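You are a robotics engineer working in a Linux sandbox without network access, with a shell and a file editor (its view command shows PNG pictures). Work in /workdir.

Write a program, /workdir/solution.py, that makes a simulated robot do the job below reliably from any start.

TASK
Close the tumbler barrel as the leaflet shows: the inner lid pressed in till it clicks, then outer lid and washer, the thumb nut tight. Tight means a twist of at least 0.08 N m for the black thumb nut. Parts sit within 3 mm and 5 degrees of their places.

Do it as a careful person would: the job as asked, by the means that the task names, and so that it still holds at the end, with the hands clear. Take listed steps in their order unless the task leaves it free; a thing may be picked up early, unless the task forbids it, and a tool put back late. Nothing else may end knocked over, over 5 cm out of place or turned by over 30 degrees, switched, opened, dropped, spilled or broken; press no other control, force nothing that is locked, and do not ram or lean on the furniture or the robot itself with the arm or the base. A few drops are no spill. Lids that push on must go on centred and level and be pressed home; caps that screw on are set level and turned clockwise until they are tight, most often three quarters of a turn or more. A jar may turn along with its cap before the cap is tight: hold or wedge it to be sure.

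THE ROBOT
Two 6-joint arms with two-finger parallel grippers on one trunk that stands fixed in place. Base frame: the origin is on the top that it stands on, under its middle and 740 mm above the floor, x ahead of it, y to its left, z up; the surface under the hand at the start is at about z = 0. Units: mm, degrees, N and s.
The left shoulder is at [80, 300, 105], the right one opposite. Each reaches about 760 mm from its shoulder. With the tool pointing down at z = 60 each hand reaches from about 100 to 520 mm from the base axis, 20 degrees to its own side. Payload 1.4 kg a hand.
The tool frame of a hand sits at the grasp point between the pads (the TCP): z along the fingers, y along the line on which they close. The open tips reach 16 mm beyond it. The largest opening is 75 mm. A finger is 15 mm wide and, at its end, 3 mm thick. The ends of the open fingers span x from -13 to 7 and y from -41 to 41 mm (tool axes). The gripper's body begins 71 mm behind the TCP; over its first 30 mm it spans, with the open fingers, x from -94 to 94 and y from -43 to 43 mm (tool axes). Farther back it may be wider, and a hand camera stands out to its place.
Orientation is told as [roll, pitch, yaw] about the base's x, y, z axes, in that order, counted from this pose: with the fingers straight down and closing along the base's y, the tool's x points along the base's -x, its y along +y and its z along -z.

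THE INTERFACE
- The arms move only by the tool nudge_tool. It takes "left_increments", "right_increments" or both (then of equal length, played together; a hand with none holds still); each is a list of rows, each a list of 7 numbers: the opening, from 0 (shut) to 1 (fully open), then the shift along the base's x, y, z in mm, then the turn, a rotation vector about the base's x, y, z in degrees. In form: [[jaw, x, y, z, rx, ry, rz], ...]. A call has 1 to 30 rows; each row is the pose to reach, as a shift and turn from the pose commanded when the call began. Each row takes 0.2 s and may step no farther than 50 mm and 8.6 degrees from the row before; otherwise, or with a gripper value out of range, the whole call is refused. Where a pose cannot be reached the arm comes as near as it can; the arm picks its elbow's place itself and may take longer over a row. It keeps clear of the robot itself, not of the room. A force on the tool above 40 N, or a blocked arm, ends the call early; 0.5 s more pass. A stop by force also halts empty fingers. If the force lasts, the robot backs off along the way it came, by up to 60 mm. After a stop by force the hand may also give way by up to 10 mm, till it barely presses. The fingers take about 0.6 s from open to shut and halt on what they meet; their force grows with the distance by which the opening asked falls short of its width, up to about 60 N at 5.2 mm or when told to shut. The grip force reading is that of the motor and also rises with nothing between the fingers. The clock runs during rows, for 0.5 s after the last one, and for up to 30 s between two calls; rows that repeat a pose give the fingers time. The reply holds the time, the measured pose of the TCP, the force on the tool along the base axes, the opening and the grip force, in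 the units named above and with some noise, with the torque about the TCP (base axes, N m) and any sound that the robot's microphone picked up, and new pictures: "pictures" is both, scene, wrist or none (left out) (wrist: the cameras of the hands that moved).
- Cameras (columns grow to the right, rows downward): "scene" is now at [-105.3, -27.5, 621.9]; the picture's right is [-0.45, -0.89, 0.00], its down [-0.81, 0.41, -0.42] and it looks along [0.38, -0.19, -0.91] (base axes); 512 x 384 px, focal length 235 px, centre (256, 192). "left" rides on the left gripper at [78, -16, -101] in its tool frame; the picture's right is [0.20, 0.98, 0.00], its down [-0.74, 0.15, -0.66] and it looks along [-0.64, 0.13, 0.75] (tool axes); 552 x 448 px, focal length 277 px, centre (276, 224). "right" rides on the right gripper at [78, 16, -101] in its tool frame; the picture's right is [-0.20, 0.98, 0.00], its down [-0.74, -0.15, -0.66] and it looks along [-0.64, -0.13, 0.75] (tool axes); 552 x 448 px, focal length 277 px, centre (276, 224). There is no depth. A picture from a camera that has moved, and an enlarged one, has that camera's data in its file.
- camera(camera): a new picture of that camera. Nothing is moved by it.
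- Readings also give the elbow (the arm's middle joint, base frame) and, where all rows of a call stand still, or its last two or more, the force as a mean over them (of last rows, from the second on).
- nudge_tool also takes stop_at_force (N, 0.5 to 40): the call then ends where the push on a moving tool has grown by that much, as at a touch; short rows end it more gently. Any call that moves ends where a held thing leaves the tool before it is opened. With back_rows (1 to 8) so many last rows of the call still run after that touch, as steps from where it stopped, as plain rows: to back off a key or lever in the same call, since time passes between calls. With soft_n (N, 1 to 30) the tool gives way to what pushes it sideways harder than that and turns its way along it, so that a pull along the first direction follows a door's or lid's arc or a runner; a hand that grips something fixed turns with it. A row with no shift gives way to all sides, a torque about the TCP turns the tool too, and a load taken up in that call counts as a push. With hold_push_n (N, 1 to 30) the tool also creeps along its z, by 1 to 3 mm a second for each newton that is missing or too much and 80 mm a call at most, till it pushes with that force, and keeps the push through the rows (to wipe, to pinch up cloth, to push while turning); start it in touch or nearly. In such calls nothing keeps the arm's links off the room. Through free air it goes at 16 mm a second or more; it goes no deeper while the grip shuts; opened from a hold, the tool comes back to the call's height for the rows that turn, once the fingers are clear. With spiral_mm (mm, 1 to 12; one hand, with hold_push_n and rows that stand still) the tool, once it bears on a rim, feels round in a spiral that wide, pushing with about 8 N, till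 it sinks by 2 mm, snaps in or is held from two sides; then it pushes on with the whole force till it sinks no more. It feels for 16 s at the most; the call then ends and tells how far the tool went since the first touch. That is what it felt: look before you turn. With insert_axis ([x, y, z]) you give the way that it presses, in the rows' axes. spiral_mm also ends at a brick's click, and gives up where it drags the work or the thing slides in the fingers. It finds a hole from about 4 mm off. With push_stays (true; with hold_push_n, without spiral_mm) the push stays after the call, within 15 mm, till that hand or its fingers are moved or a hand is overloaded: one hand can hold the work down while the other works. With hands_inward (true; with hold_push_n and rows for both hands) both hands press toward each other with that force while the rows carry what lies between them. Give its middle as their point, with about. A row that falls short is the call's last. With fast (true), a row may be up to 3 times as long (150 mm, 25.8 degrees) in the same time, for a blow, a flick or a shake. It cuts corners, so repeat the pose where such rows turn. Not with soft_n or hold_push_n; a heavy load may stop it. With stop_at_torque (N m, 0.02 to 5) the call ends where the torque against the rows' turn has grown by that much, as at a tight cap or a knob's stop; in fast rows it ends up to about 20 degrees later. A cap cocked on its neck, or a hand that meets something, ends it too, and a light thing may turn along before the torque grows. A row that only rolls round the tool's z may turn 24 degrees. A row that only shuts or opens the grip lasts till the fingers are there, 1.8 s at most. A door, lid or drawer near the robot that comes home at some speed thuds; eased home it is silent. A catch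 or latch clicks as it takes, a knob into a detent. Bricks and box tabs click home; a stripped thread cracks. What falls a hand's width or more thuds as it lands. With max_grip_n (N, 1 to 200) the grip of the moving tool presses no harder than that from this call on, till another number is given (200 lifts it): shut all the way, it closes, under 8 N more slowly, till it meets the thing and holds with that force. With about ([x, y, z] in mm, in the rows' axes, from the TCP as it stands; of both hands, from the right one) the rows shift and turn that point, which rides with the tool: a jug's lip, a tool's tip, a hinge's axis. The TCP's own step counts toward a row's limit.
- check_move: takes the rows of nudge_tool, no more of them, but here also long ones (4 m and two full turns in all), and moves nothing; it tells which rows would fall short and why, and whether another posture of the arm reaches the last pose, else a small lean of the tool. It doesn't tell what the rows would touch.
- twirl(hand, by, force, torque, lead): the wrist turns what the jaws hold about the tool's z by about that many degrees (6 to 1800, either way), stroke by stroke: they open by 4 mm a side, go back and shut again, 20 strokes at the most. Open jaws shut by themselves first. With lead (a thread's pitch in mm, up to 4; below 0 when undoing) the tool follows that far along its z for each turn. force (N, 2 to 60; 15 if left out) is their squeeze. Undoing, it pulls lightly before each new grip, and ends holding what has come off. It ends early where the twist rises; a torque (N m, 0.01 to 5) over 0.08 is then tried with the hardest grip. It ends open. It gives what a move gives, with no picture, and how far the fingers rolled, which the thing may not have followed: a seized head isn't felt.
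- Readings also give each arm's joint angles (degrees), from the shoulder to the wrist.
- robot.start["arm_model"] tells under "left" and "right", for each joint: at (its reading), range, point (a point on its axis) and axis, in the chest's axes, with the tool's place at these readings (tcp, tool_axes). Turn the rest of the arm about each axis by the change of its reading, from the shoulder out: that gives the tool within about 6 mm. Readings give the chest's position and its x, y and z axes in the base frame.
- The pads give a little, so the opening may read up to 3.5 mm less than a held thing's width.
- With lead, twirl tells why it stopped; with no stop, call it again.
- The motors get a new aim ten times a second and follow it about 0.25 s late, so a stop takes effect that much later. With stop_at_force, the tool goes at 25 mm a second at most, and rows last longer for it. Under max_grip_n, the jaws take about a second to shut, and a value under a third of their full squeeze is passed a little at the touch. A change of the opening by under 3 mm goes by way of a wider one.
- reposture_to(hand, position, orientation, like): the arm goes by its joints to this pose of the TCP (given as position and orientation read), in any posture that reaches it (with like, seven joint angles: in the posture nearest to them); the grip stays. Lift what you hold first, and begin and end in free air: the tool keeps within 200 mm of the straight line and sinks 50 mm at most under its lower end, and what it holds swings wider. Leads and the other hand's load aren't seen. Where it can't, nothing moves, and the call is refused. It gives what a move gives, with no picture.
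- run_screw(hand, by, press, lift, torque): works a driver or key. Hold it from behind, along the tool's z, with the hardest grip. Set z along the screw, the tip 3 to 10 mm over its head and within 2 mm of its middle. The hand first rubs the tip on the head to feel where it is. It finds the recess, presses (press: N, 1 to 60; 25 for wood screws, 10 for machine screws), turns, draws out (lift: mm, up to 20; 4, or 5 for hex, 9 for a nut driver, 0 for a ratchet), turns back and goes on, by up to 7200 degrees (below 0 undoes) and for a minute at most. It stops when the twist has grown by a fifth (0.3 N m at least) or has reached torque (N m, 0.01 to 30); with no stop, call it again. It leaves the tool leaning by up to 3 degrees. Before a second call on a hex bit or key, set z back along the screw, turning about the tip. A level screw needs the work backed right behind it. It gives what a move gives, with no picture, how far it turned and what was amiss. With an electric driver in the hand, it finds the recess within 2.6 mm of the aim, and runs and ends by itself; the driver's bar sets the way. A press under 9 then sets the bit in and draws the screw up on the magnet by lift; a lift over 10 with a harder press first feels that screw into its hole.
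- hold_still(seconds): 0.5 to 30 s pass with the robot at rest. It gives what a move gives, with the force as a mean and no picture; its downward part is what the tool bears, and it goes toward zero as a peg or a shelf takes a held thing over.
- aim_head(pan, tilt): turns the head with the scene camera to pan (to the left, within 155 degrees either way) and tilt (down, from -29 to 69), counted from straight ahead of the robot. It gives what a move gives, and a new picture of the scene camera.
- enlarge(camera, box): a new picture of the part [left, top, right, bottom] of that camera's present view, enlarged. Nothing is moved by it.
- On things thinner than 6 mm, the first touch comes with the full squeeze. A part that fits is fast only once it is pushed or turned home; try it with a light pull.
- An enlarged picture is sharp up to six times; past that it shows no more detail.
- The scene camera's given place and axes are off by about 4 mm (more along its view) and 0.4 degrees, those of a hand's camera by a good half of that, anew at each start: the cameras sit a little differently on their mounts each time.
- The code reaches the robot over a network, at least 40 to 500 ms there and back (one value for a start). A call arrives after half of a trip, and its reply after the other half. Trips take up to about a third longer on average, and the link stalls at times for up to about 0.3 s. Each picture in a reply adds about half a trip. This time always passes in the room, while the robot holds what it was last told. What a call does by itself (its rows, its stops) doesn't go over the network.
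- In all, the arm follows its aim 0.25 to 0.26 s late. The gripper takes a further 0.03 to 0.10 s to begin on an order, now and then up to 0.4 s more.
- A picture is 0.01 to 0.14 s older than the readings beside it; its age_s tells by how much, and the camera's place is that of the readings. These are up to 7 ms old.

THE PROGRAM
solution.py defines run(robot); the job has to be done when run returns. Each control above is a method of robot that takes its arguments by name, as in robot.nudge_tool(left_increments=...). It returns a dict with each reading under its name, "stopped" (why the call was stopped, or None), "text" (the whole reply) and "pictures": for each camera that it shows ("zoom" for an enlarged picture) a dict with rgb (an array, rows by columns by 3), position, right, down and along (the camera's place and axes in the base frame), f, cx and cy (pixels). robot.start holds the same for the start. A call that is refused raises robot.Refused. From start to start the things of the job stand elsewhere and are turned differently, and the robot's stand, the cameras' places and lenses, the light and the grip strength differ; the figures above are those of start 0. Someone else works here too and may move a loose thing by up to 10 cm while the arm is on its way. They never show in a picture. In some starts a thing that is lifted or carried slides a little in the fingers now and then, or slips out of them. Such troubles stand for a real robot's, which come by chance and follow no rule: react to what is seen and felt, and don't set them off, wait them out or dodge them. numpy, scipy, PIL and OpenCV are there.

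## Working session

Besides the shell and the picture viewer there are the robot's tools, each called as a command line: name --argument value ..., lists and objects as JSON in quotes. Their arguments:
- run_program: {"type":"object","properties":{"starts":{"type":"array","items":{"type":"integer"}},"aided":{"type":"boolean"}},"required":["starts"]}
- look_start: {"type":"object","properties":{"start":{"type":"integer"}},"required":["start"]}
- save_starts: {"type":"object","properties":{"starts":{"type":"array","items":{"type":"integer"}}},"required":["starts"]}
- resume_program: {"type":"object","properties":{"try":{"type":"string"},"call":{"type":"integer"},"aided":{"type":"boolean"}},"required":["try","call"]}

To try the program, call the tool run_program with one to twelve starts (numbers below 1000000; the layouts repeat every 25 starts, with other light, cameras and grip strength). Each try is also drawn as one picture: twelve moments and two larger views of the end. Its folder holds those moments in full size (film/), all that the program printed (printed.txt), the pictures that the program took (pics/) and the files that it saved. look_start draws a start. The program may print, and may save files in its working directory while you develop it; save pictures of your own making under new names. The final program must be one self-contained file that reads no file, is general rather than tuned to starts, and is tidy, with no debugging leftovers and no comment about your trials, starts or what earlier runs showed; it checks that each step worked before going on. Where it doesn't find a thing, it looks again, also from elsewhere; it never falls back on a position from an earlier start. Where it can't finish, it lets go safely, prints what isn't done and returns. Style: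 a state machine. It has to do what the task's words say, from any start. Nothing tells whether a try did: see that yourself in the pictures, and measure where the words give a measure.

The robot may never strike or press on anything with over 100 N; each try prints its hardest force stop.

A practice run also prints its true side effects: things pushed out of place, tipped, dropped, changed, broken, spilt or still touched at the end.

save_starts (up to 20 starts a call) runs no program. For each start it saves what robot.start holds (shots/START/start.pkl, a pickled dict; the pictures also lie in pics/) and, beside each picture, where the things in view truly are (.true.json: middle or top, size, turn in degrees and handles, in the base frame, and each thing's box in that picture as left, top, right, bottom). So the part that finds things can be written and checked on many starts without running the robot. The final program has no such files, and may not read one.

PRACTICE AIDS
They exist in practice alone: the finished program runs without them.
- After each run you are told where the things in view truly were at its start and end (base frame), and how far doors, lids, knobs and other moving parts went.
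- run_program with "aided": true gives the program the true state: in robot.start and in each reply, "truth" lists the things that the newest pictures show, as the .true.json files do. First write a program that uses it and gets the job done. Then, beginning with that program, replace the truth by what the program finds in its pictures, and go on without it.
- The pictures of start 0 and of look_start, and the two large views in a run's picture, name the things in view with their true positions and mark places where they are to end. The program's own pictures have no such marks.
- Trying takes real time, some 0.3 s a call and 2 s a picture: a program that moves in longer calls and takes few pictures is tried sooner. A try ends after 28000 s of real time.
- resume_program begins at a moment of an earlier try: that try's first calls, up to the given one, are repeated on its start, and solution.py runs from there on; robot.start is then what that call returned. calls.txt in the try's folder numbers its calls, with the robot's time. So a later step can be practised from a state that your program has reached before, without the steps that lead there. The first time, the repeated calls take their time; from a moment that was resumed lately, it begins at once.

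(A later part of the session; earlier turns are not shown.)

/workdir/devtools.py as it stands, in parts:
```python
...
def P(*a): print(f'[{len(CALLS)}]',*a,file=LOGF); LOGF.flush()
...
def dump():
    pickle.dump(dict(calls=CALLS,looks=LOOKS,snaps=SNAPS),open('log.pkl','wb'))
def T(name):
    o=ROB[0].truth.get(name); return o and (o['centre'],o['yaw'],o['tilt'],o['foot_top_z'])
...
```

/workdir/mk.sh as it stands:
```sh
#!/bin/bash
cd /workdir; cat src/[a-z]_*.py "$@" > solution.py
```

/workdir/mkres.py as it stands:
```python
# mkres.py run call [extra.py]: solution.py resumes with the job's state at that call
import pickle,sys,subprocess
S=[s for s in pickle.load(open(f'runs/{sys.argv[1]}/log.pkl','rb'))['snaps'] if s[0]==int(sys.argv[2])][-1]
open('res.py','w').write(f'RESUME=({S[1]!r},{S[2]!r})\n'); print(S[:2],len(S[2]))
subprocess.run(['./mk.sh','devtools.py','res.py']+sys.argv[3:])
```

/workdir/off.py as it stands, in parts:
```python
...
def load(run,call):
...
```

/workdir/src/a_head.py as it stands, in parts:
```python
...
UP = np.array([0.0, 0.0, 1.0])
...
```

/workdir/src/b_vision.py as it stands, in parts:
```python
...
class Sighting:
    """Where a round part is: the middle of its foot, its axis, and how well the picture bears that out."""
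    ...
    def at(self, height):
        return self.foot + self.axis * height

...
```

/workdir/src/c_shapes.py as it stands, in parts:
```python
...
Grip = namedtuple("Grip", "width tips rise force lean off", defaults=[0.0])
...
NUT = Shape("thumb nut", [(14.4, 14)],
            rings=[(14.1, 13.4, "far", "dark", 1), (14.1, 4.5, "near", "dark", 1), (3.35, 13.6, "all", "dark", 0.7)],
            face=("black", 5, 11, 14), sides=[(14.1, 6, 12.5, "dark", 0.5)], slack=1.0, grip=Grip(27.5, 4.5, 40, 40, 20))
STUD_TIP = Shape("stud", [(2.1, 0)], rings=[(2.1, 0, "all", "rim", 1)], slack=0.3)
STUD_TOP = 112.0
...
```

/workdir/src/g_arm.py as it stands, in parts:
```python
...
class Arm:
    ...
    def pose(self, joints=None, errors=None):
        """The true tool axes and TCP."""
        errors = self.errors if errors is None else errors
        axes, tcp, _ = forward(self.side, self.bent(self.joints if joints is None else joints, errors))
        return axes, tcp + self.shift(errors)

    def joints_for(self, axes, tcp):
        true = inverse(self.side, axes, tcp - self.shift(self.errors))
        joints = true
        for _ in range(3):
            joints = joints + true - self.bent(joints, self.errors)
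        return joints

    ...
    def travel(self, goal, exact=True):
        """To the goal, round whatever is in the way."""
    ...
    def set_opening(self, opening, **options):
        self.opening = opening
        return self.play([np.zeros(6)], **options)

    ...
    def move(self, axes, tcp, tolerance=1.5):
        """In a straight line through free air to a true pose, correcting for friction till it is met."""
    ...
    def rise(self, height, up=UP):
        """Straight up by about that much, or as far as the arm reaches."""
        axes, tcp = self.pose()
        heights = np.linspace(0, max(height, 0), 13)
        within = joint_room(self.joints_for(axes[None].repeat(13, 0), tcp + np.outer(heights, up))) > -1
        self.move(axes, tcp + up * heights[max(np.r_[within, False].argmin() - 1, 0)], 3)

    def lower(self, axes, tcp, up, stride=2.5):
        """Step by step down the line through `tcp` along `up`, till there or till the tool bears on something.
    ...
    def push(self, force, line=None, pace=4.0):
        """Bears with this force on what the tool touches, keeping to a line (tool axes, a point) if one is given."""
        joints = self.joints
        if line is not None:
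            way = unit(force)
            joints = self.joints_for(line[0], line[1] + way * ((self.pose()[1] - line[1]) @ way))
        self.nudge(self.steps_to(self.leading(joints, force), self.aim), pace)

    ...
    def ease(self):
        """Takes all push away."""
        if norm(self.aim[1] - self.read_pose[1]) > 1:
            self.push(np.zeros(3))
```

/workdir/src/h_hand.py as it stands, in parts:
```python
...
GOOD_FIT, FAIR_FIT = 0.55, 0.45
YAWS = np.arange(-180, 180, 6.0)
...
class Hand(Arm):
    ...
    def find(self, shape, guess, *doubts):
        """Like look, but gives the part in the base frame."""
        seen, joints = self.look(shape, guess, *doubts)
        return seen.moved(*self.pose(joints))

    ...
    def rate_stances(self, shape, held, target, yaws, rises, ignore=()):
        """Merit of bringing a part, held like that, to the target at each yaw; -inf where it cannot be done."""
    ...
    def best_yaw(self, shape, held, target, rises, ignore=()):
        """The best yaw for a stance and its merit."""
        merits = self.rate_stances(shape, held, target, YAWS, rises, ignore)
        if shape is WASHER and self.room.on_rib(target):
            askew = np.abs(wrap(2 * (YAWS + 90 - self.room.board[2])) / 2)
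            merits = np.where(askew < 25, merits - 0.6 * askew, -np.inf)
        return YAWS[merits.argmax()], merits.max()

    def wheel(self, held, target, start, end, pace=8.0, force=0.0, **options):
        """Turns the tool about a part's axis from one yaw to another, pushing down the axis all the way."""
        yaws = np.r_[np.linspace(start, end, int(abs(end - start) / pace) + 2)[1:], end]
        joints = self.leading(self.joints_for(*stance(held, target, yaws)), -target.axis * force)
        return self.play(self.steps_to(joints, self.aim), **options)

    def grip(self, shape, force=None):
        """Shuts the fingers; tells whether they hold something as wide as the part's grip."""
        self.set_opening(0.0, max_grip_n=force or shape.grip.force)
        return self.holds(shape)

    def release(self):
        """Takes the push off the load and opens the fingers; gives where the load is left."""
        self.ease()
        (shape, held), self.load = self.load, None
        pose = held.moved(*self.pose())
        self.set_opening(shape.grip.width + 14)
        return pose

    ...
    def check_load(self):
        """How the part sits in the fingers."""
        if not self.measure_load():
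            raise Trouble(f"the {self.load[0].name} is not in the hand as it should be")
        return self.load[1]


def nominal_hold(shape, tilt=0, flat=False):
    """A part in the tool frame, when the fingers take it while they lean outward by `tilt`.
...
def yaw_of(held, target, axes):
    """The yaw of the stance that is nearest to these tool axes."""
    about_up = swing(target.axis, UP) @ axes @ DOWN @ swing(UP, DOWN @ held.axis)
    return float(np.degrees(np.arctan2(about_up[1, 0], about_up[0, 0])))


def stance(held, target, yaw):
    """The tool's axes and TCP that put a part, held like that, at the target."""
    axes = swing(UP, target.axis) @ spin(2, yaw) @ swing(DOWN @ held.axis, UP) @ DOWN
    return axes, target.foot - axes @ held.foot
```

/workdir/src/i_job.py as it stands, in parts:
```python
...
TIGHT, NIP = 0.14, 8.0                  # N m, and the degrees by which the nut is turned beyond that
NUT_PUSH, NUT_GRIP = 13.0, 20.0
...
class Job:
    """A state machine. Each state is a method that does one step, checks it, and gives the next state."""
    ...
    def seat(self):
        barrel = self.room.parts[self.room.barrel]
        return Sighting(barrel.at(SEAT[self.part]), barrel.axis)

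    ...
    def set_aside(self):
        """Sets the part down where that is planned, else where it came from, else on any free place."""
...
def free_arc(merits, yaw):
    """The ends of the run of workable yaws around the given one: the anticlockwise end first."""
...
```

```bash
cd /workdir && sed -n 10,72p runs/024_start63/log.txt | cut -c1-200; sed -n 132,146p runs/024_start63/log.txt | cut -c1-200; python3 - <<'E'
import pickle
L=pickle.load(open('runs/024_start63/log.pkl','rb'))['calls']
for i in (181,314):
    print(L[i][2]['text'][:1500]); print()
E
ls runs/024_start63 runs/025_start63
```

```text
[17] == pick INNER right t=57
[20]  look 3 INNER foot [ 0.09  1.56 78.08] off [-1.53 -0.2   0.32] tilt 0.3 sup 0.92 seen 0.99 at [ 229.32 -139.73    8.91]
[22]  look 4 INNER foot [-0.59  1.2  38.45] off [0.19 1.34 0.17] tilt 0.2 sup 0.84 seen 0.88 at [ 228.09 -139.32    8.85]
[25] lowered, left 0.0 tcp [ 228.52 -139.51   32.08] roll 0 F [0.9 0.3 1.3] M [-0.03 -0.02 -0.01] w 37.8
[29]  look 5 INNER foot [ 0.27 -0.02 22.69] off [-0.15 -0.02 -0.33] tilt 0.3 sup 0.87 seen 0.79 at [ 228.09 -138.92   44.93]
[29] == carry INNER right t=72
[30] TROUBLE the right arm fell short
[30] == recover INNER right t=77
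[31] == set_aside INNER right t=80
[33]  look 6 INNER foot [ 0.27 -0.01 22.69] off [-0.    0.01  0.  ] tilt 0.0 sup 0.88 seen 0.79 at [ 226.87 -140.28   41.24]
[40] lowered, left 8.1 tcp [ 227.85 -139.42   31.89] roll 0 F [0.3 0.  2.9] M [0.02 0.05 0.04] w 16.7
[44] == choose INNER right t=95
[44] tilt 0 aside None err [-0.04 -0.52  0.25  1.   -0.88 -2.79 -1.63 -4.82 -7.95  0.99]
[44] == pick INNER right t=95
[47]  look 7 INNER foot [ 0.32  0.67 78.84] off [ 0.15  0.75 -0.37] tilt 0.2 sup 0.92 seen 0.99 at [ 226.98 -139.46    9.36]
[49]  look 8 INNER foot [-1.22 -0.6  39.69] off [-0.28 -0.5   0.19] tilt 0.3 sup 0.85 seen 0.87 at [ 227.82 -139.93    8.9 ]
[53] lowered, left -0.2 tcp [ 228.27 -139.39   31.78] roll 0 F [1.  1.2 2.7] M [-0.08 -0.01  0.02] w 37.6
[58]  look 9 INNER foot [ 0.88 -0.02 22.7 ] off [-0.02  0.37 -0.21] tilt 0.4 sup 0.87 seen 0.81 at [ 227.87 -139.35   43.94]
[58] == carry INNER right t=110
[60]  look 10 INNER foot [ 0.83 -0.04 22.77] off [-0.05 -0.03  0.07] tilt 0.0 sup 0.79 seen 0.81 at [  50.33 -156.95  112.15]
[61]  look 11 BARREL foot [  9.78  55.22 128.45] off [-0.91 -0.7  -0.07] tilt 0.1 sup 0.93 seen 0.76 at [   8.01 -158.44    0.3 ]
[63]  look 12 INNER foot [ 0.8  -0.05 22.81] off [-0.04 -0.01  0.04] tilt 0.1 sup 0.73 seen 0.81 at [   8.55 -157.98   99.7 ]
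[63] == insert INNER right t=119
[64]  look 13 BARREL foot [  1.37   3.14 122.29] off [-0.62  0.53 -0.01] tilt 0.1 sup 0.81 seen 0.55 at [   6.81 -158.56    0.19]
[70] lowered, left 6.8 tcp [   6.09 -158.37  101.72] roll 1 F [0.1 3.6 5.8] M [-0.19  0.14 -0.06] w 16.7
[71] sunk, left 10.5 tcp [   7.05 -158.45  101.44] roll 2 F [-0.9  3.2  8.6] M [-0.16  0.19 -0.1 ] w 16.7
[72]  look 14 INNER foot [ 0.75 -0.03 22.9 ] off [-0.05  0.02  0.09] tilt 0.2 sup 0.59 seen 0.81 at [   7.36 -159.18   78.54]
[83] lowered, left 7.4 tcp [   5.5  -158.51  102.43] roll 1 F [-0.1  0.9  4. ] M [-0.17  0.11 -0.07] w 16.7
[84] sunk, left 11.4 tcp [   5.61 -158.23  102.43] roll 1 F [ 0.1 -0.1  4.1] M [-0.16  0.13 -0.06] w 16.7
[85]  look 15 INNER foot [ 0.73 -0.04 22.89] off [-0.02 -0.   -0.01] tilt 0.1 sup 0.62 seen 0.81 at [   6.02 -158.85   79.54]
[98] lowered, left 7.0 tcp [   6.4  -159.57  102.  ] roll 1 F [-0.2  2.2  6.2] M [-0.3  0.1  0. ] w 16.7
[99] sunk, left 10.4 tcp [   6.68 -159.32  101.43] roll 1 F [-0.4  1.4  7.3] M [-0.31  0.17 -0.01] w 16.7
[100]  look 16 INNER foot [ 0.84 -0.03 22.88] off [ 0.11  0.01 -0.01] tilt 0.5 sup 0.60 seen 0.81 at [   7.14 -160.09   78.55]
[117] lowered, left -0.3 tcp [   7.16 -157.56   94.72] roll 1 F [-0.2  0.1 -0.2] M [-0.03 -0.03  0.03] w 16.7
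[118] sunk, left 3.8 tcp [   7.26 -157.56   94.82] roll 1 F [-1.2  0.1  0.9] M [-0.06 -0.02  0.  ] w 16.7
[119]  look 17 INNER foot [ 0.82 -0.04 22.89] off [-0.02 -0.01  0.02] tilt 0.1 sup 0.60 seen 0.81 at [   7.68 -158.2    71.93]
[119] == press INNER right t=177
[128] TROUBLE the inner lid does not click
[128] == recover INNER right t=187
[131] == set_aside INNER right t=193
[133]  look 18 INNER foot [ 0.9  -0.01 22.7 ] off [ 0.08  0.04 -0.2 ] tilt 0.1 sup 0.88 seen 0.81 at [ 226.95 -142.2    40.99]
[141] lowered, left 8.0 tcp [ 228.58 -138.84   31.64] roll 0 F [0.4 1.  5.7] M [-0.06  0.1  -0.02] w 16.7
[145] == choose INNER right t=210
[145] tilt 0 aside None err [ 0.01 -0.48  0.27  0.98 -0.92 -3.03 -1.74 -4.63 -7.79  0.9 ]
[145] == pick INNER right t=210
[148]  look 19 INNER foot [ 0.66  3.72 79.02] off [-0.25  3.93 -0.06] tilt 0.2 sup 0.92 seen 0.99 at [ 225.66 -136.64    9.06]
[150]  look 20 INNER foot [-1.11  2.41 38.6 ] off [-0.4   0.9  -0.29] tilt 0.2 sup 0.85 seen 0.88 at [ 225.05 -135.9     9.08]
[153] lowered, left -0.2 tcp [ 225.13 -136.11   31.7 ] roll -0 F [4.7 4.3 2. ] M [-0.1   0.02 -0.03] w 37.8
[157]  look 21 INNER foot [ 0.16 -0.02 22.71] off [-0.17  0.1  -0.07] tilt 0.3 sup 0.88 seen 0.80 at [ 225.26 -136.2    43.35]
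[157] == carry INNER right t=222
[159]  look 22 INNER foot [ 0.09 -0.05 22.82] off [-0.07 -0.02  0.11] tilt 0.1 sup 0.75 seen 0.79 at [  37.41 -132.03  116.02]
[160]  look 23 BARREL foot [ 19.62  36.69 138.67] off [0.54 0.69 0.18] tilt 0.4 sup 0.93 seen 0.75 at [   6.99 -159.7    -0.01]
[162]  look 24 INNER foot [ 0.11 -0.03 22.79] off [ 0.02  0.02 -0.02] tilt 0.0 sup 0.71 seen 0.79 at [   7.67 -162.82  100.23]
[162] == insert INNER right t=232
[163]  look 25 BARREL foot [ -2.18  -2.93 122.59] off [ 0.19 -0.26 -0.03] tilt 0.1 sup 0.91 seen 0.54 at [   7.81 -158.92    0.44]
[177] lowered, left 0.2 tcp [   7.48 -159.     95.25] roll 30 F [0.3 0.5 0.6] M [-0.04  0.01 -0.01] w 16.7
[179] sunk, left 0.4 tcp [   8.11 -159.24   91.5 ] roll 30 F [-0.9  1.2  9.6] M [-0.01  0.12 -0.03] w 16.7
[180]  look 26 INNER foot [ 0.04 -0.03 22.86] off [-0.07 -0.    0.06] tilt 0.2 sup 0.61 seen 0.79 at [   8.3  -159.34   68.64]
[180] == press INNER right t=250
[182] HEARD snap
[182] == let_go INNER right t=253
[185] == inspect INNER right t=257
[186]  look 27 WITH_INNER foot [  0.47   2.5  138.77] off [ 0.64  0.08 -0.11] tilt 0.3 sup 0.95 seen 0.96 at [   7.97 -159.45    0.53]
[293] == carry NUT right t=391
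[295]  look 55 NUT foot [-3.15  0.17 20.63] off [-0.53  0.75 -0.15] tilt 8.3 sup 0.75 seen 0.71 at [  28.29 -170.8   134.31]
[296]  look 56 WITH_OUTER foot [-12.06  13.91 156.34] off [-0.16  0.56  0.32] tilt 0.3 sup 0.86 seen 0.87 at [   8.08 -158.96   -0.36]
[298]  look 57 NUT foot [-2.88  0.37 20.24] off [ 0.27  0.2  -0.39] tilt 0.9 sup 0.77 seen 0.71 at [  -2.86 -160.6   126.4 ]
[298] == insert NUT right t=404
[299]  look 58 WITH_OUTER foot [-20.47   7.27 144.7 ] off [ 0.63 -0.38 -1.45] tilt 0.7 sup 0.89 seen 0.77 at [   8.08 -158.45    1.  ]
[300]  look 59 STUD_TIP foot [ 6.68  0.49 36.09] off [ 1.24 -1.36  0.36] tilt 0.0 sup 0.42 seen 0.83 at [   9.58 -157.11  113.15]
[315] HEARD pop
[315] lowered, left -2.7 tcp [   7.44 -159.65  122.81] roll 58 F [0.1 1.3 2.7] M [-0.08  0.09  0.03] w 26.2
[316] sunk, left 6.2 tcp [   7.21 -160.6   122.73] roll 57 F [2.9 0.9 4.4] M [-0.13  0.14  0.09] w 26.2
[317]  look 60 NUT foot [-3.22  0.34 20.16] off [-0.35 -0.03 -0.08] tilt 2.6 sup 0.78 seen 0.71 at [   8.33 -159.18  102.39]
[317] == screw NUT right t=422
[322] wheel -169>-166 at -166 tcp [   9.03 -158.72  122.81] roll 73 F [ 0.9 -1.9 -3.9] M [ 0.01  0.05 -0.05] w 41.1
[323]  look 61 NUT foot [ 0.34  0.01 20.15] off [0.35 0.09 0.22] tilt 0.1 sup 0.73 seen 1.00 at [   9.31 -158.66  102.67]
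[337] TROUBLE the inner lid does not click
t: 252.8
left_position: [266.1, 334.9, 305.4]
left_orientation: [28.3, -21.8, -55.4]
left_ft_force: [0.9, -1.4, -0.9]
left_ft_torque: [0.0, -0.01, 0.01]
left_grip_width: 4.6
left_gripper_force: 0.2
left_joint angles: [-0.5, -25.0, 0.0, 85.2, 84.7, 89.7, -50.2]
left_elbow: [-32.0, 298.9, 344.0]
right_position: [3.5, -145.4, 91.1]
right_orientation: [0.3, -0.8, 147.3]
right_ft_force: [0.3, -0.5, 12.1]
right_ft_torque: [0.03, 0.23, -0.02]
right_grip_width: 16.7
right_gripper_force: 32.3
right_joint angles: [117.1, -15.8, 0.0, 125.7, 69.5, 89.3, -30.2]
right_elbow: [84.0, -346.1, 359.1]
right joints allow a turn about the tool's z of: [10.0, -90.0]
chest position: [-0.2, -0.1, 105.1]
chest axes: [[1.0, 0.0, 0.0], [0.0, 1.0, -0.0001], [0.0, 0.0001, 1.0]]
head pan, tilt: [-15.0, 60.1]
heard: snap

t: 420.9
left_position: [265.9, 334.9, 305.3]
left_orientation: [28.2, -21.7, -55.4]
left_ft_force: [-0.8, 0.3, 0.1]
left_ft_torque: [-0.01, 0.0, 0.02]
left_grip_width: 4.6
left_gripper_force: 0.3
left_joint angles: [-0.5, -25.0, 0.0, 85.2, 84.8, 89.7, -50.3]
left_elbow: [-32.0, 298.9, 344.0]
right_position: [1.0, -149.0, 122.6]
right_orientation: [-3.8, 11.7, -165.2]
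right_ft_force: [0.1, 1.3, 2.7]
right_ft_torque: [-0.08, 0.09, 0.03]
right_grip_width: 26.2
right_gripper_force: 32.9
right_joint angles: [137.2, -20.1, 0.0, 124.5, 78.7, 101.9, -57.7]
right_elbow: [111.7, -348.0, 353.0]
right joints allow a turn about the tool's z of: [200.0, -60.0]
chest position: [-0.2, -0.1, 105.1]
chest axes: [[1.0, 0.0, 0.0], [0.0, 1.0, 0.0], [0.0, 0.0, 1.0]]
head pan, tilt: [-15.0, 60.1]
heard: pop

runs/024_start63:
calls.txt
film
film.png
log.pkl
log.txt
pics
printed.txt
solution.py

runs/025_start63:
calls.txt
film
film.png
log.pkl
log.txt
pics
printed.txt
solution.py
```

```bash
cd /workdir && python3 - <<'E'
import pickle
L=pickle.load(open('runs/025_start63/log.pkl','rb'))['calls']
for i in list(range(46,66))+list(range(118,139)):
    n,k,r=L[i]
    t={o['name']:o for o in r.get('truth') or []}
    il=t.get('inner lid'); nu=t.get('black thumb nut')
    print(i,n,r.get('right_position'),r.get('right_ft_force'),r.get('right_grip_width'),r.get('heard'),il and (il['centre'],il['yaw'],il['tilt'],il['foot_top_z']),nu and nu['foot_top_z'])
print(t.get('inner lid'))
E
```

```text
46 nudge_tool [1.2, -146.3, 122.6] [0.7, 0.4, -0.1] 39.4 None ([9.0, -151.0, 91.0], -173.0, 0, [69.0, 113.0]) [101.0, 115.0]
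47 nudge_tool [1.7, -146.9, 121.5] [-1.1, 0.6, 0.4] 39.4 None ([9.0, -151.0, 91.0], -173.0, 0, [69.0, 113.0]) [101.0, 115.0]
48 nudge_tool [1.6, -147.1, 121.2] [-0.7, 1.4, 0.7] 39.4 None ([9.0, -151.0, 91.0], -173.0, 0, [69.0, 113.0]) [101.0, 115.0]
49 nudge_tool [1.5, -146.9, 121.2] [-0.1, -0.2, 0.5] 39.4 None ([9.0, -151.0, 91.0], -173.0, 0, [69.0, 113.0]) [101.0, 115.0]
50 nudge_tool [0.7, -146.4, 121.2] [4.2, -1.9, -3.3] 39.4 None ([9.0, -151.0, 91.0], -173.0, 0, [69.0, 113.0]) [101.0, 115.0]
51 nudge_tool [0.1, -146.1, 120.7] [0.8, 2.1, 1.0] 26.2 None ([9.0, -151.0, 91.0], -173.0, 0, [69.0, 113.0]) [101.0, 115.0]
52 nudge_tool [0.4, -146.4, 120.6] [-1.8, 3.1, 1.9] 26.0 None ([9.0, -151.0, 91.0], -173.0, 0, [69.0, 113.0]) [101.0, 115.0]
53 nudge_tool [0.8, -146.7, 124.6] [0.1, -0.3, -2.4] 25.7 None ([9.0, -152.0, 95.0], -173.0, 0, [73.0, 117.0]) [105.0, 119.0]
54 nudge_tool [0.6, -146.1, 127.4] [0.0, -0.7, -3.0] 25.7 None ([9.0, -151.0, 98.0], -173.0, 0, [76.0, 120.0]) [108.0, 122.0]
55 nudge_tool [1.1, -147.3, 120.8] [0.0, 1.1, 0.9] 26.0 None ([9.0, -152.0, 92.0], -172.0, 0, [70.0, 114.0]) [101.0, 116.0]
56 nudge_tool [0.4, -147.2, 119.7] [-0.7, 2.1, 8.8] 25.7 None ([9.0, -152.0, 91.0], -172.0, 0, [69.0, 113.0]) [101.0, 115.0]
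57 nudge_tool [0.9, -147.1, 119.2] [-1.8, 0.6, 12.3] 25.7 None ([9.0, -152.0, 91.0], -172.0, 0, [69.0, 113.0]) [101.0, 115.0]
58 nudge_tool [0.6, -147.2, 118.3] [-0.6, 1.0, 15.0] 26.0 None ([9.0, -152.0, 90.0], -172.0, 0, [68.0, 112.0]) [100.0, 114.0]
59 nudge_tool [0.5, -147.3, 117.2] [-2.1, 1.6, 18.3] 25.7 None ([9.0, -152.0, 90.0], -172.0, 0, [68.0, 112.0]) [100.0, 114.0]
60 nudge_tool [1.3, -147.9, 116.2] [-3.4, 0.2, 21.5] 25.7 None ([9.0, -152.0, 90.0], -172.0, 0, [68.0, 112.0]) [100.0, 114.0]
61 nudge_tool [1.8, -148.4, 115.1] [-2.8, -0.9, 23.6] 26.0 None ([9.0, -152.0, 90.0], -172.0, 0, [68.0, 112.0]) [100.0, 114.0]
62 nudge_tool [1.9, -148.5, 114.9] [-2.6, -1.1, 27.1] 26.0 None ([10.0, -152.0, 90.0], -172.0, 0, [68.0, 112.0]) [100.0, 114.0]
63 nudge_tool [1.8, -148.6, 114.6] [-2.3, 0.2, 29.2] 26.0 None ([10.0, -152.0, 90.0], -172.0, 0, [68.0, 112.0]) [100.0, 114.0]
64 nudge_tool [1.0, -146.6, 118.7] [0.4, -0.2, 0.3] 26.0 None ([10.0, -151.0, 90.0], -172.0, 0, [68.0, 112.0]) [100.0, 114.0]
65 nudge_tool [1.1, -146.7, 118.6] [-0.9, 0.4, 0.5] 46.0 None ([10.0, -151.0, 90.0], -173.0, 0, [68.0, 112.0]) [100.0, 114.0]
118 nudge_tool [2.3, -147.3, 118.0] [-0.1, 0.2, 0.1] 39.4 None ([9.0, -152.0, 90.0], -172.0, 0, [68.0, 112.0]) [98.0, 112.0]
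119 nudge_tool [2.1, -147.5, 118.0] [0.1, 0.7, -0.3] 39.4 None ([9.0, -152.0, 90.0], -172.0, 0, [68.0, 112.0]) [98.0, 112.0]
120 nudge_tool [1.1, -147.7, 118.7] [0.1, 0.0, 0.4] 39.4 None ([9.0, -152.0, 90.0], -172.0, 0, [68.0, 112.0]) [98.0, 112.0]
121 nudge_tool [2.1, -147.7, 118.8] [-1.8, -1.6, -1.0] 39.4 None ([9.0, -152.0, 90.0], -172.0, 0, [68.0, 112.0]) [98.0, 112.0]
122 nudge_tool [1.8, -147.6, 118.8] [-0.6, -1.2, 0.4] 39.4 None ([9.0, -152.0, 90.0], -172.0, 0, [68.0, 112.0]) [98.0, 112.0]
123 nudge_tool [2.3, -147.1, 117.7] [0.3, -0.4, -0.8] 39.4 None ([9.0, -152.0, 90.0], -172.0, 0, [68.0, 112.0]) [98.0, 112.0]
124 nudge_tool [1.9, -147.2, 117.8] [0.3, -0.4, -1.0] 39.4 None ([9.0, -152.0, 90.0], -172.0, 0, [68.0, 112.0]) [98.0, 112.0]
125 nudge_tool [1.7, -146.7, 119.0] [-0.1, 1.0, -0.5] 39.4 None ([9.0, -152.0, 90.0], -172.0, 0, [68.0, 112.0]) [98.0, 112.0]
126 nudge_tool [2.6, -146.1, 121.0] [-1.8, 1.0, 1.8] 26.2 None ([10.0, -152.0, 90.0], -172.0, 0, [68.0, 112.0]) [98.0, 112.0]
127 nudge_tool [2.4, -146.0, 121.0] [0.1, -0.5, 0.1] 26.0 None ([10.0, -152.0, 90.0], -172.0, 0, [68.0, 112.0]) [98.0, 112.0]
128 nudge_tool [2.6, -146.2, 125.2] [0.5, -0.4, -2.5] 26.0 None ([10.0, -152.0, 94.0], -172.0, 0, [72.0, 116.0]) [102.0, 116.0]
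129 nudge_tool [1.5, -146.8, 121.7] [1.3, -0.3, 3.3] 26.0 None ([9.0, -151.0, 91.0], -172.0, 1, [69.0, 114.0]) [99.0, 114.0]
130 nudge_tool [1.0, -146.6, 121.4] [-1.1, 3.5, 11.6] 26.0 None ([9.0, -151.0, 91.0], -172.0, 1, [69.0, 113.0]) [99.0, 113.0]
131 nudge_tool [1.8, -146.5, 121.1] [-1.6, 0.7, 11.8] 26.0 None ([9.0, -151.0, 91.0], -172.0, 1, [68.0, 113.0]) [99.0, 113.0]
132 nudge_tool [1.6, -147.1, 120.1] [-1.1, 1.2, 14.2] 26.0 None ([10.0, -152.0, 90.0], -172.0, 0, [68.0, 112.0]) [98.0, 112.0]
133 nudge_tool [2.0, -147.0, 119.3] [-2.2, 0.6, 16.5] 26.0 None ([10.0, -152.0, 90.0], -172.0, 0, [68.0, 112.0]) [98.0, 112.0]
134 nudge_tool [1.9, -146.8, 118.2] [-3.3, -0.5, 20.9] 26.0 None ([10.0, -152.0, 90.0], -172.0, 0, [68.0, 112.0]) [98.0, 112.0]
135 nudge_tool [2.9, -148.4, 116.7] [-2.8, 0.8, 23.9] 26.0 None ([10.0, -152.0, 90.0], -172.0, 0, [68.0, 112.0]) [98.0, 112.0]
136 nudge_tool [2.9, -148.4, 116.6] [-4.3, 1.0, 28.0] 26.0 None ([10.0, -152.0, 90.0], -172.0, 0, [68.0, 112.0]) [98.0, 112.0]
137 nudge_tool [3.0, -148.5, 116.5] [-4.9, 0.5, 29.0] 26.0 None ([10.0, -152.0, 90.0], -172.0, 0, [68.0, 112.0]) [98.0, 112.0]
138 nudge_tool [2.4, -146.3, 120.5] [-1.2, -0.7, 1.5] 26.0 None ([10.0, -152.0, 90.0], -172.0, 0, [68.0, 112.0]) [98.0, 112.0]
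{'name': 'inner lid', 'centre': [10.0, -152.0, 90.0], 'size': [73.0, 73.0, 44.0], 'yaw': -172.0, 'tilt': 0, 'foot_top_z': [68.0, 112.0]}
```

```bash
cd /workdir && cat > x2.py <<'E'
_si=Job.snap_in
def si(j):
    h=j.hand; up=j.seat().axis
    for extra in (4,10,25):
        h.rise(extra,up); S(h,f'lifted {extra}'); P(T('inner lid'),T('outer lid'),T('tumbler barrel'))
        h.robot.hold_still(seconds=1.0)
        h.lower(*j.line,up); S(h,'down'); P(T('inner lid'))
        for force in range(11,27,3):
            h.push(-up*force,j.line); S(h,f'push {force}'); P(T('inner lid'))
            if j.room.clicked: break
        if j.room.clicked: break
        h.ease(); h.rise(7,up)
    dump(); raise SystemExit
Job.snap_in=si
E
python3 mkres.py 024_start63 317 x2.py
```

```text
(317, 'screw') 6540
```

resume_program --try "024_start63" --call 317 --aided true

```text
start 63: the program ran to its end; ended at 583 s after 105 calls; force stops 0; side effects: barrel nut is still touched; picture: runs/026_start63/film.png
truly, at the start (base frame, mm): tumbler barrel middle [9.0, -151.0, 40.0], turned 121.0 degrees; outer lid middle [337.0, -244.0, 19.0], turned -123.0 degrees; brass washer middle [192.0, -243.0, 18.0], turned 147.0 degrees; inner lid middle [231.0, -132.0, 31.0], turned 94.0 degrees; black thumb nut middle [63.0, 54.0, 7.0], turned 65.0 degrees; lid board middle [264.0, -224.0, 9.0], turned -33.0 degrees; tumbler barrel leaflet middle [338.0, 63.0, 133.0], turned -50.0 degrees; purple display cloth middle [698.0, -364.0, 16.0], its own corners [[671.0, -373.0, 1.0], [752.0, -449.0, 1.0], [702.0, -441.0, 3.0], [729.0, -288.0, 1.0]], 31% lying open; yellow dusting cloth middle [584.0, -564.0, 21.0], its own corners [[612.0, -506.0, 1.0], [646.0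, -603.0, 1.0], [573.0, -609.0, 1.0], [508.0, -490.0, 1.0]], 22% lying open
truly, at the end (base frame, mm): tumbler barrel middle [10.0, -151.0, 40.0], turned 120.0 degrees; outer lid middle [10.0, -150.0, 93.0], turned 12.0 degrees; brass washer middle [10.0, -149.0, 103.0], turned -150.0 degrees; inner lid middle [10.0, -150.0, 102.0], turned -176.0 degrees; black thumb nut middle [9.0, -147.0, 118.0], turned 92.0 degrees; lid board middle [264.0, -224.0, 9.0], turned -33.0 degrees; tumbler barrel leaflet middle [338.0, 63.0, 133.0], turned -50.0 degrees
```

```bash
cd /workdir && sed -n 12,100p runs/026_start63/log.txt | cut -c1-230
```

```text
[35] wheel 198>18 at 19 tcp [   9.66 -159.47  119.43] roll -71 F [-0.8  3.5 10.2] M [-0.17 -0.1   0.13] w 26.2
[35] ([9.0, -152.0, 108.0], 89.0, 1, [100.0, 115.0]) ([9.0, -151.0, 40.0], 121.0) -175.0 15.0
[38] wheel 19>199 at -161 tcp [   7.36 -157.77  120.87] roll 78 F [-0.5  1.  -0.1] M [-0.01  0.01  0.04] w 39.2
[39]  look 3 NUT foot [ 1.04  1.29 19.35] off [0.37 0.42 0.16] tilt 0.2 sup 0.77 seen 1.00 at [   8.7  -158.75  101.52]
[51] lifted 4 tcp [   7.98 -158.01  129.55] roll 77 F [ 0.3 -1.2 -2.5] M [ 0.09 -0.02 -0.01] w 26.0
[51] ([9.0, -151.0, 100.0], -175.0, 0, [78.0, 122.0]) ([9.0, -151.0, 92.0], 15.0, 0, [82.0, 101.0]) ([9.0, -151.0, 40.0], 121.0, 0, [0.0, 80.0])
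[57] lowered, left -0.3 tcp [   8.76 -158.51  120.54] roll 77 F [-1.6  1.   2.5] M [-0.07  0.02 -0.02] w 26.0
[57] down tcp [   8.76 -158.51  120.54] roll 77 F [-1.6  1.   2.5] M [-0.07  0.02 -0.02] w 26.0
[57] ([9.0, -152.0, 91.0], -175.0, 0, [69.0, 113.0])
[58] push 11 tcp [   7.97 -159.34  120.17] roll 77 F [0.  1.3 8.9] M [-0.19  0.12  0.04] w 26.0
[58] ([9.0, -152.0, 91.0], -175.0, 0, [69.0, 113.0])
[59] push 14 tcp [   8.25 -159.25  119.48] roll 77 F [-0.2  0.2 12.1] M [-0.12  0.    0.02] w 26.0
[59] ([9.0, -152.0, 91.0], -175.0, 0, [69.0, 113.0])
[60] push 17 tcp [   8.07 -159.32  118.78] roll 77 F [-0.8  1.5 16.2] M [-0.2   0.08  0.04] w 26.0
[60] ([9.0, -152.0, 90.0], -175.0, 0, [68.0, 112.0])
[61] push 20 tcp [   8.16 -159.5   118.  ] roll 77 F [-1.8  1.5 18.7] M [-0.34 -0.02  0.  ] w 26.0
[61] ([9.0, -152.0, 90.0], -175.0, 0, [68.0, 112.0])
[62] push 23 tcp [   8.91 -159.77  116.55] roll 77 F [-3.6  0.4 21.8] M [-0.23  0.02  0.  ] w 26.0
[62] ([9.0, -152.0, 90.0], -175.0, 0, [68.0, 112.0])
[63] push 26 tcp [   9.4  -160.15  115.56] roll 77 F [-3.7 -0.4 25.3] M [-0.25  0.02 -0.02] w 26.0
[63] ([10.0, -152.0, 90.0], -175.0, 0, [68.0, 112.0])
[68] lifted 10 tcp [   9.08 -160.52  135.29] roll 77 F [ 0.2 -1.2 -2.3] M [0.06 0.03 0.05] w 26.0
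[68] ([10.0, -153.0, 106.0], -175.0, 0, [84.0, 128.0]) ([10.0, -154.0, 98.0], 15.0, 0, [88.0, 107.0]) ([9.0, -151.0, 40.0], 121.0, 0, [0.0, 80.0])
[74] lowered, left 9.8 tcp [   9.74 -159.88  130.68] roll 77 F [-0.4 -0.3  4.3] M [-0.18 -0.04 -0.03] w 26.0
[74] down tcp [   9.74 -159.88  130.68] roll 77 F [-0.4 -0.3  4.3] M [-0.18 -0.04 -0.03] w 26.0
[74] ([10.0, -154.0, 102.0], -175.0, 1, [79.0, 124.0])
[75] push 11 tcp [   9.83 -159.98  129.98] roll 78 F [-2.8 -0.3 11.8] M [-0.41 -0.22 -0.03] w 26.0
[75] ([11.0, -153.0, 101.0], -176.0, 1, [79.0, 124.0])
[76] push 14 tcp [   9.82 -159.77  129.59] roll 78 F [-2.6  1.6 13.1] M [-0.5  -0.26 -0.03] w 26.0
[76] ([11.0, -153.0, 101.0], -176.0, 2, [78.0, 124.0])
[77] push 17 tcp [   9.31 -159.06  128.51] roll 78 F [-3.6  1.9 16.3] M [-0.5  -0.31 -0.02] w 26.0
[77] ([10.0, -153.0, 100.0], -176.0, 2, [76.0, 125.0])
[78] push 20 tcp [   8.83 -159.04  128.01] roll 78 F [-2.6  1.5 17.6] M [-0.5  -0.21 -0.03] w 26.0
[78] ([10.0, -152.0, 100.0], -176.0, 3, [75.0, 125.0])
[79] push 23 tcp [   8.52 -158.71  126.34] roll 78 F [-3.1  1.8 20.1] M [-0.6  -0.24 -0.03] w 26.2
[79] ([10.0, -152.0, 100.0], -176.0, 4, [75.0, 125.0])
[80] push 26 tcp [   8.51 -158.79  123.45] roll 78 F [-4.   1.1 22.2] M [-0.45 -0.15 -0.01] w 26.4
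[80] ([10.0, -152.0, 99.0], -176.0, 4, [73.0, 125.0])
[83] lifted 25 tcp [   8.16 -156.88  152.43] roll 78 F [ 1.8 -0.5 -2.4] M [ 0.08 -0.01 -0.03] w 26.2
[83] ([10.0, -151.0, 124.0], -177.0, 3, [100.0, 149.0]) ([10.0, -152.0, 116.0], 13.0, 3, [103.0, 129.0]) ([9.0, -151.0, 40.0], 120.0, 0, [0.0, 80.0])
[97] lowered, left 7.3 tcp [   8.88 -158.7   128.14] roll 77 F [-1.7  1.4  7.3] M [-0.39 -0.09 -0.02] w 26.2
[97] down tcp [   8.88 -158.7   128.14] roll 77 F [-1.7  1.4  7.3] M [-0.39 -0.09 -0.02] w 26.2
[97] ([10.0, -153.0, 100.0], -177.0, 3, [76.0, 125.0])
[98] push 11 tcp [   8.98 -159.1   127.74] roll 78 F [-1.1 -0.6 10.9] M [-0.39 -0.15 -0.05] w 26.2
[98] ([10.0, -153.0, 100.0], -177.0, 3, [76.0, 125.0])
[99] push 14 tcp [   8.89 -159.    127.54] roll 78 F [-2.9  0.9 15.1] M [-0.52 -0.14 -0.06] w 26.2
[99] ([10.0, -153.0, 100.0], -177.0, 3, [76.0, 125.0])
[100] push 17 tcp [   8.86 -159.16  126.68] roll 78 F [-2.1  0.6 15.6] M [-0.5  -0.12 -0.04] w 26.2
[100] ([10.0, -153.0, 100.0], -177.0, 3, [75.0, 125.0])
[101] push 20 tcp [   8.57 -158.95  126.18] roll 78 F [-2.6  2.4 17.9] M [-0.51 -0.15  0.  ] w 26.2
[101] ([10.0, -152.0, 100.0], -177.0, 4, [75.0, 125.0])
[102] push 23 tcp [   8.35 -158.71  124.81] roll 78 F [-3.1  1.7 20.5] M [-0.51 -0.14 -0.03] w 26.2
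[102] ([10.0, -152.0, 100.0], -177.0, 4, [74.0, 125.0])
[103] push 26 tcp [   8.46 -159.08  123.02] roll 77 F [-2.7  1.6 23.1] M [-0.46 -0.17  0.03] w 26.4
[103] ([10.0, -152.0, 99.0], -177.0, 4, [74.0, 125.0])
```

```bash
cd /workdir && cat src/b_vision.py | sed -n 1,120p; cat ed1.py
```

```text
# ---------------------------------------------------------------- pictures

GREY = np.full(3, 1 / 3, np.float32)


class View:
    """A picture with its camera."""

    def __init__(self, picture):
        self.rgb = np.asarray(picture["rgb"])[:, :, :3].astype(np.float32)
        self.pos = np.array(picture["position"], float)
        axes = np.array([picture["right"], picture["down"], picture["along"]], float)
        self.axes = Rotation.from_matrix(axes).as_matrix()
        self.f = float(picture["f"])
        self.centre = np.array([picture["cx"], picture["cy"]], float) - 0.5
        self.size = np.array(self.rgb.shape[1::-1])
        self.blocked = np.zeros(self.rgb.shape[:2], np.uint8)
        self.cache = {}

    def project(self, points):
        local = (np.asarray(points, float) - self.pos) @ self.axes.T
        return local[..., :2] / np.maximum(local[..., 2:], 1.0) * self.f + self.centre

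    def depth(self, point):
        return float((np.asarray(point) - self.pos) @ self.axes[2])

    def scale(self, point):
        """Pixels per mm at a point."""
        return self.f / max(self.depth(point), 1.0)

    def ray(self, pixels):
        xy = (np.asarray(pixels, float) - self.centre) / self.f
        return np.concatenate([xy, np.ones_like(xy[..., :1])], -1) @ self.axes

    def on_level(self, pixels, z):
        ray = self.ray(pixels)
        return self.pos + ray * (z - self.pos[2]) / np.minimum(ray[..., 2:], -1e-3)

    def box(self, point, radius):
        """The part of the picture that holds a ball, or None if it is out of view."""
        pixels = self.project(np.asarray(point) + radius * np.vstack([self.axes, -self.axes]))
        middle = (pixels.min(0) + pixels.max(0)) / 2
        if self.depth(point) < 20 or (middle < 0).any() or (middle > self.size).any():
            return None
        half = self.size * np.clip((np.ptp(pixels, axis=0) / self.size).max(), 1 / 6, 1) / 2
        middle = np.clip(middle, half, self.size - half)
        return [int(round(x)) for x in (*(middle - half), *(middle + half))]

    def shows(self, pixels, margin=2):
        index = np.clip(np.rint(pixels), 0, self.size - 1).astype(int)
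        inside = ((pixels >= margin) & (pixels <= self.size - 1 - margin)).all(-1)
        return inside & (self.blocked[index[..., 1], index[..., 0]] == 0)

    def block(self, corners=(), balls=()):
        """Marks a convex body, given by its corners, and balls (x, y, z, radius) as not to be looked at."""
        if len(corners):
            cv2.fillConvexPoly(self.blocked, cv2.convexHull(np.rint(self.project(corners)).astype(np.int32)), 1)
        for ball in balls:
            if self.depth(ball[:3]) > ball[3]:
                centre = tuple(int(round(c)) for c in np.clip(self.project(ball[:3]), -1e5, 1e5))
                cv2.circle(self.blocked, centre, int(ball[3] * self.scale(ball[:3])), 1, -1)

    def blurred(self, sigma, low, high):
        """A blurred part of the picture that holds the pixels from low to high, and its top left corner."""
        patch, corner = self.cache.get(sigma, (self.rgb[:0, :0], low))
        if (low < corner).any() or (high > corner + patch.shape[1::-1]).any():
            corner, end = np.maximum(low - 30, 0), high + 30
            patch = cv2.GaussianBlur(self.rgb[corner[1]:end[1], corner[0]:end[0]], (0, 0), sigma)
            self.cache = dict([*self.cache.items()][-3:] + [(sigma, (patch, corner))])
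        return patch, corner

    def sample(self, pixels, sigma=0.7):
        flat = np.clip(np.asarray(pixels, np.float32).reshape(-1, 2), 0, self.size - 1)
        padded = np.resize(flat, ((len(flat) // 1024 + 1) * 1024, 2))
        patch, corner = self.blurred(round(sigma, 1), padded.min(0).astype(int), np.ceil(padded.max(0)).astype(int) + 1)
        out = cv2.remap(patch, (padded - corner).astype(np.float32).reshape(-1, 1024, 2), None, cv2.INTER_LINEAR,
                        borderMode=cv2.BORDER_REPLICATE)
        return out.reshape(-1, 3)[:len(flat)].reshape(np.shape(pixels)[:-1] + (3,))


def step_strength(kind, inside, outside):
    """How well the colour step across an edge agrees with the kind of edge, relative to the light."""
    step = outside - inside
    light = (outside + inside) @ GREY / 2 + 25.0
    if kind in ("any", "rim", "hole"):
        return np.sqrt(step ** 2 @ GREY) / light
    if kind in ("dark", "bright"):
        return step @ GREY / light * (1 if kind == "dark" else -1)
    if kind in ("brass", "to brass"):
        return step[..., 2] / light * (1 if kind == "brass" else -1)
    red = (step[..., 0] - step[..., 1]) / light
    if kind == "red":
        return -red + 0.15 * np.abs(step @ GREY) / light
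    if kind == "to red":
        return 0.7 * red - 0.4 * step[..., 1] / light
    warm = (step[..., 0] - step[..., 2]) / light
    return warm * (0.5 if kind == "to orange" else -0.5)


class Shape:
    """A round part. Rings are (radius, height, arc, kind of edge, weight); the arc is 'near', 'far' or
    'all' as seen by the camera. Sides are (radius, bottom, top, kind, weight); solids hide what is behind.
    The bulk is a stack of cylinders (radius, top). The face is (colour, inner radius, outer radius, height).
    Gleam gives the rings of a part whose face mirrors the light."""

    def __init__(self, name, bulk, rings, face=None, sides=(), solids=(), slack=0.45, grip=None, gleam=None):
        self.name, self.bulk, self.slack = name, bulk, slack
        self.looks = [self] + ([Shape(name, bulk, gleam, face)] if gleam else [])
        (self.radius, self.shoulder), self.grip = bulk[0], grip
        self.rings, self.face, self.sides, self.solids = list(rings), face, list(sides), list(solids)

    def outline(self, eye, density=1.0):
        """Edge points seen from `eye` (part's frame): points, points a bit outside, kinds, weights, edges."""
        bearing, distance = np.arctan2(eye[1], eye[0]), max(np.hypot(eye[0], eye[1]), 1e-6)
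        points, tangents, outward, kinds, weights, edges = [], [], [], [], [], []

        def add(p, t, o, kind, weight, edge):
            points.append(p), tangents.append(t), outward.append(o)
            kinds.extend([kind] * len(p)), weights.extend([weight] * len(p)), edges.extend([edge] * len(p))
import re
def sub(f,a,b,n=1):
    s=open('src/'+f).read(); assert s.count(a)>=1,(f,a); assert n==0 or s.count(a)==n,(f,a,s.count(a)); open('src/'+f,'w').write(s.replace(a,b))
def between(f,a,b,new):
    s=open('src/'+f).read(); i=s.index(a); j=s.index(b,i) if b else len(s); open('src/'+f,'w').write(s[:i]+new+s[j:])
```

```bash
cd /workdir && cat > x2.py <<'E'
STUD_TIP.grip=Grip(6,-9,30,40,14)
def hk(j):
    hand=j.hand; room=j.room
    hand.ease(); hand.rise(25); S(hand,'risen'); P(T('inner lid'),T('black thumb nut'))
    hand.check_load()
    j.aside=None
    try: Job.set_aside(j)
    except Trouble as e: P(e)
    barrel=room.parts[room.barrel]
    top=Sighting(barrel.at(STUD_TOP),barrel.axis); hold=nominal_hold(STUD_TIP)
    yaw,merit=hand.best_yaw(STUD_TIP,hold,top,[0,30],(room.barrel,)); P(yaw,merit)
    hand.set_opening(26)
    axes,tcp=stance(hold,top,yaw)
    hand.travel(hand.joints_for(axes,tcp+UP*30))
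    b=hand.find(room.barrel,barrel,6); top=Sighting(b.at(80)+UP*32,UP)
    axes,tcp=j.line=stance(hold,top,yaw)
    hand.move(axes,tcp,0.6)
    P(hand.grip(STUD_TIP)); S(hand,'grip')
    for force in range(11,33,3):
        hand.push(-UP*force,j.line); S(hand,f'push {force}'); P(T('inner lid'))
        if j.room.clicked: break
    dump(); raise SystemExit
HOOKS['screw']=hk
E
python3 mkres.py 024_start63 317 x2.py
```

```text
(317, 'screw') 6540
```

resume_program --try "024_start63" --call 317 --aided true

```text
start 63: the program ran to its end; ended at 653 s after 172 calls; force stops 0; side effects: none; picture: runs/027_start63/film.png
truly, at the start (base frame, mm): tumbler barrel middle [9.0, -151.0, 40.0], turned 121.0 degrees; outer lid middle [337.0, -244.0, 19.0], turned -123.0 degrees; brass washer middle [192.0, -243.0, 18.0], turned 147.0 degrees; inner lid middle [231.0, -132.0, 31.0], turned 94.0 degrees; black thumb nut middle [63.0, 54.0, 7.0], turned 65.0 degrees; lid board middle [264.0, -224.0, 9.0], turned -33.0 degrees; tumbler barrel leaflet middle [338.0, 63.0, 133.0], turned -50.0 degrees; purple display cloth middle [698.0, -364.0, 16.0], its own corners [[671.0, -373.0, 1.0], [752.0, -449.0, 1.0], [702.0, -441.0, 3.0], [729.0, -288.0, 1.0]], 31% lying open; yellow dusting cloth middle [584.0, -564.0, 21.0], its own corners [[612.0, -506.0, 1.0], [646.0, -603.0, 1.0], [573.0, -609.0, 1.0], [508.0, -490.0, 1.0]], 22% lying open
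truly, at the end (base frame, mm): tumbler barrel middle [-46.0, -130.0, 40.0], turned 132.0 degrees; outer lid middle [73.0, 51.0, 14.0], turned -170.0 degrees; brass washer middle [72.0, 51.0, 24.0], turned 22.0 degrees; black thumb nut middle [127.0, 25.0, 7.0], turned -93.0 degrees; lid board middle [264.0, -224.0, 9.0], turned -33.0 degrees; tumbler barrel leaflet middle [338.0, 63.0, 133.0], turned -50.0 degrees
Trouble: the right arm fell short
Trouble: the right arm was held up
Trouble: the right arm was stopped: stopped in row 4 (right hand): the held thing left the tool; the commanded pose is now the measured one
Trouble: the thumb nut cannot be brought to the barrel
Trouble: the fingers do not get down beside the thumb nut
Trouble: the fingers do not get down beside the thumb nut
Trouble: the fingers do not get down beside the thumb nut
Trouble: the fingers do not get down beside the thumb nut
Trouble: the fingers do not get down beside the thumb nut
Not done: the thumb nut tightened
```

```bash
cd /workdir && cat > x2.py <<'E'
def hk(j):
    self=j; room=j.room
    hand, hold, up = self.hand, nominal_hold(NUT), self.seat().axis
    nut = Sighting(hand.release().foot, up)
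    yaw = yaw_of(hold, nut, hand.pose()[0])
    hand.move(*stance(hold, nut, yaw), 3)
    for stroke in range(16):
        first, last = free_arc(hand.rate_stances(NUT, hold, nut, YAWS, [0, 3], (self.room.barrel,)), yaw)
        hand.wheel(hold, nut, yaw, first)
        seen = hand.find(NUT, nut, 3, 1, 3)
        nut = Sighting(seen.at(9) - up * 9 if seen.support > GOOD_FIT else nut.foot, up)
        if nut.foot[2]<96.3: yaw=first; break
        self.line = stance(hold, nut, first)
        hand.move(*self.line, 0.6)
        hand.grip(NUT, NUT_GRIP)
        push = min(8 + stroke / 2, NUT_PUSH)
        hand.push(-up * push, self.line)
        stopped = hand.wheel(hold, nut, first, last, 8.0, push, stop_at_torque=TIGHT)
        yaw = yaw_of(hold, nut, hand.pose()[0])
        hand.ease()
        hand.set_opening(NUT.grip.width + 12)
        if stopped: break
    hand.rise(22); hand.set_opening(0.0)
    axes,tcp=j.line=stance(hold,nut,yaw)
    hand.move(axes,tcp+up*18,0.5)
    hand.lower(axes,tcp,up)
    for force in range(11,33,3):
        hand.push(-UP*force,j.line); S(hand,f'push {force}'); P(T('inner lid'),T('black thumb nut'))
        if j.room.clicked: break
    hand.robot.camera(camera=hand.side)
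    dump(); raise SystemExit
HOOKS['screw']=hk
E
python3 mkres.py 024_start63 317 x2.py
```

```text
(317, 'screw') 6540
```

resume_program --try "024_start63" --call 317 --aided true

```text
start 63: the program ran to its end; ended at 786 s after 179 calls; force stops 0; side effects: barrel seal is still touched; picture: runs/028_start63/film.png
truly, at the start (base frame, mm): tumbler barrel middle [9.0, -151.0, 40.0], turned 121.0 degrees; outer lid middle [337.0, -244.0, 19.0], turned -123.0 degrees; brass washer middle [192.0, -243.0, 18.0], turned 147.0 degrees; inner lid middle [231.0, -132.0, 31.0], turned 94.0 degrees; black thumb nut middle [63.0, 54.0, 7.0], turned 65.0 degrees; lid board middle [264.0, -224.0, 9.0], turned -33.0 degrees; tumbler barrel leaflet middle [338.0, 63.0, 133.0], turned -50.0 degrees; purple display cloth middle [698.0, -364.0, 16.0], its own corners [[671.0, -373.0, 1.0], [752.0, -449.0, 1.0], [702.0, -441.0, 3.0], [729.0, -288.0, 1.0]], 31% lying open; yellow dusting cloth middle [584.0, -564.0, 21.0], its own corners [[612.0, -506.0, 1.0], [646.0, -603.0, 1.0], [573.0, -609.0, 1.0], [508.0, -490.0, 1.0]], 22% lying open
truly, at the end (base frame, mm): tumbler barrel middle [9.0, -152.0, 40.0], turned 120.0 degrees; outer lid middle [9.0, -152.0, 84.0], turned 14.0 degrees; brass washer middle [9.0, -152.0, 94.0], turned -148.0 degrees; inner lid middle [9.0, -152.0, 90.0], turned -165.0 degrees; black thumb nut middle [9.0, -152.0, 102.0], turned -87.0 degrees; lid board middle [264.0, -224.0, 9.0], turned -33.0 degrees; tumbler barrel leaflet middle [338.0, 63.0, 133.0], turned -50.0 degrees
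```

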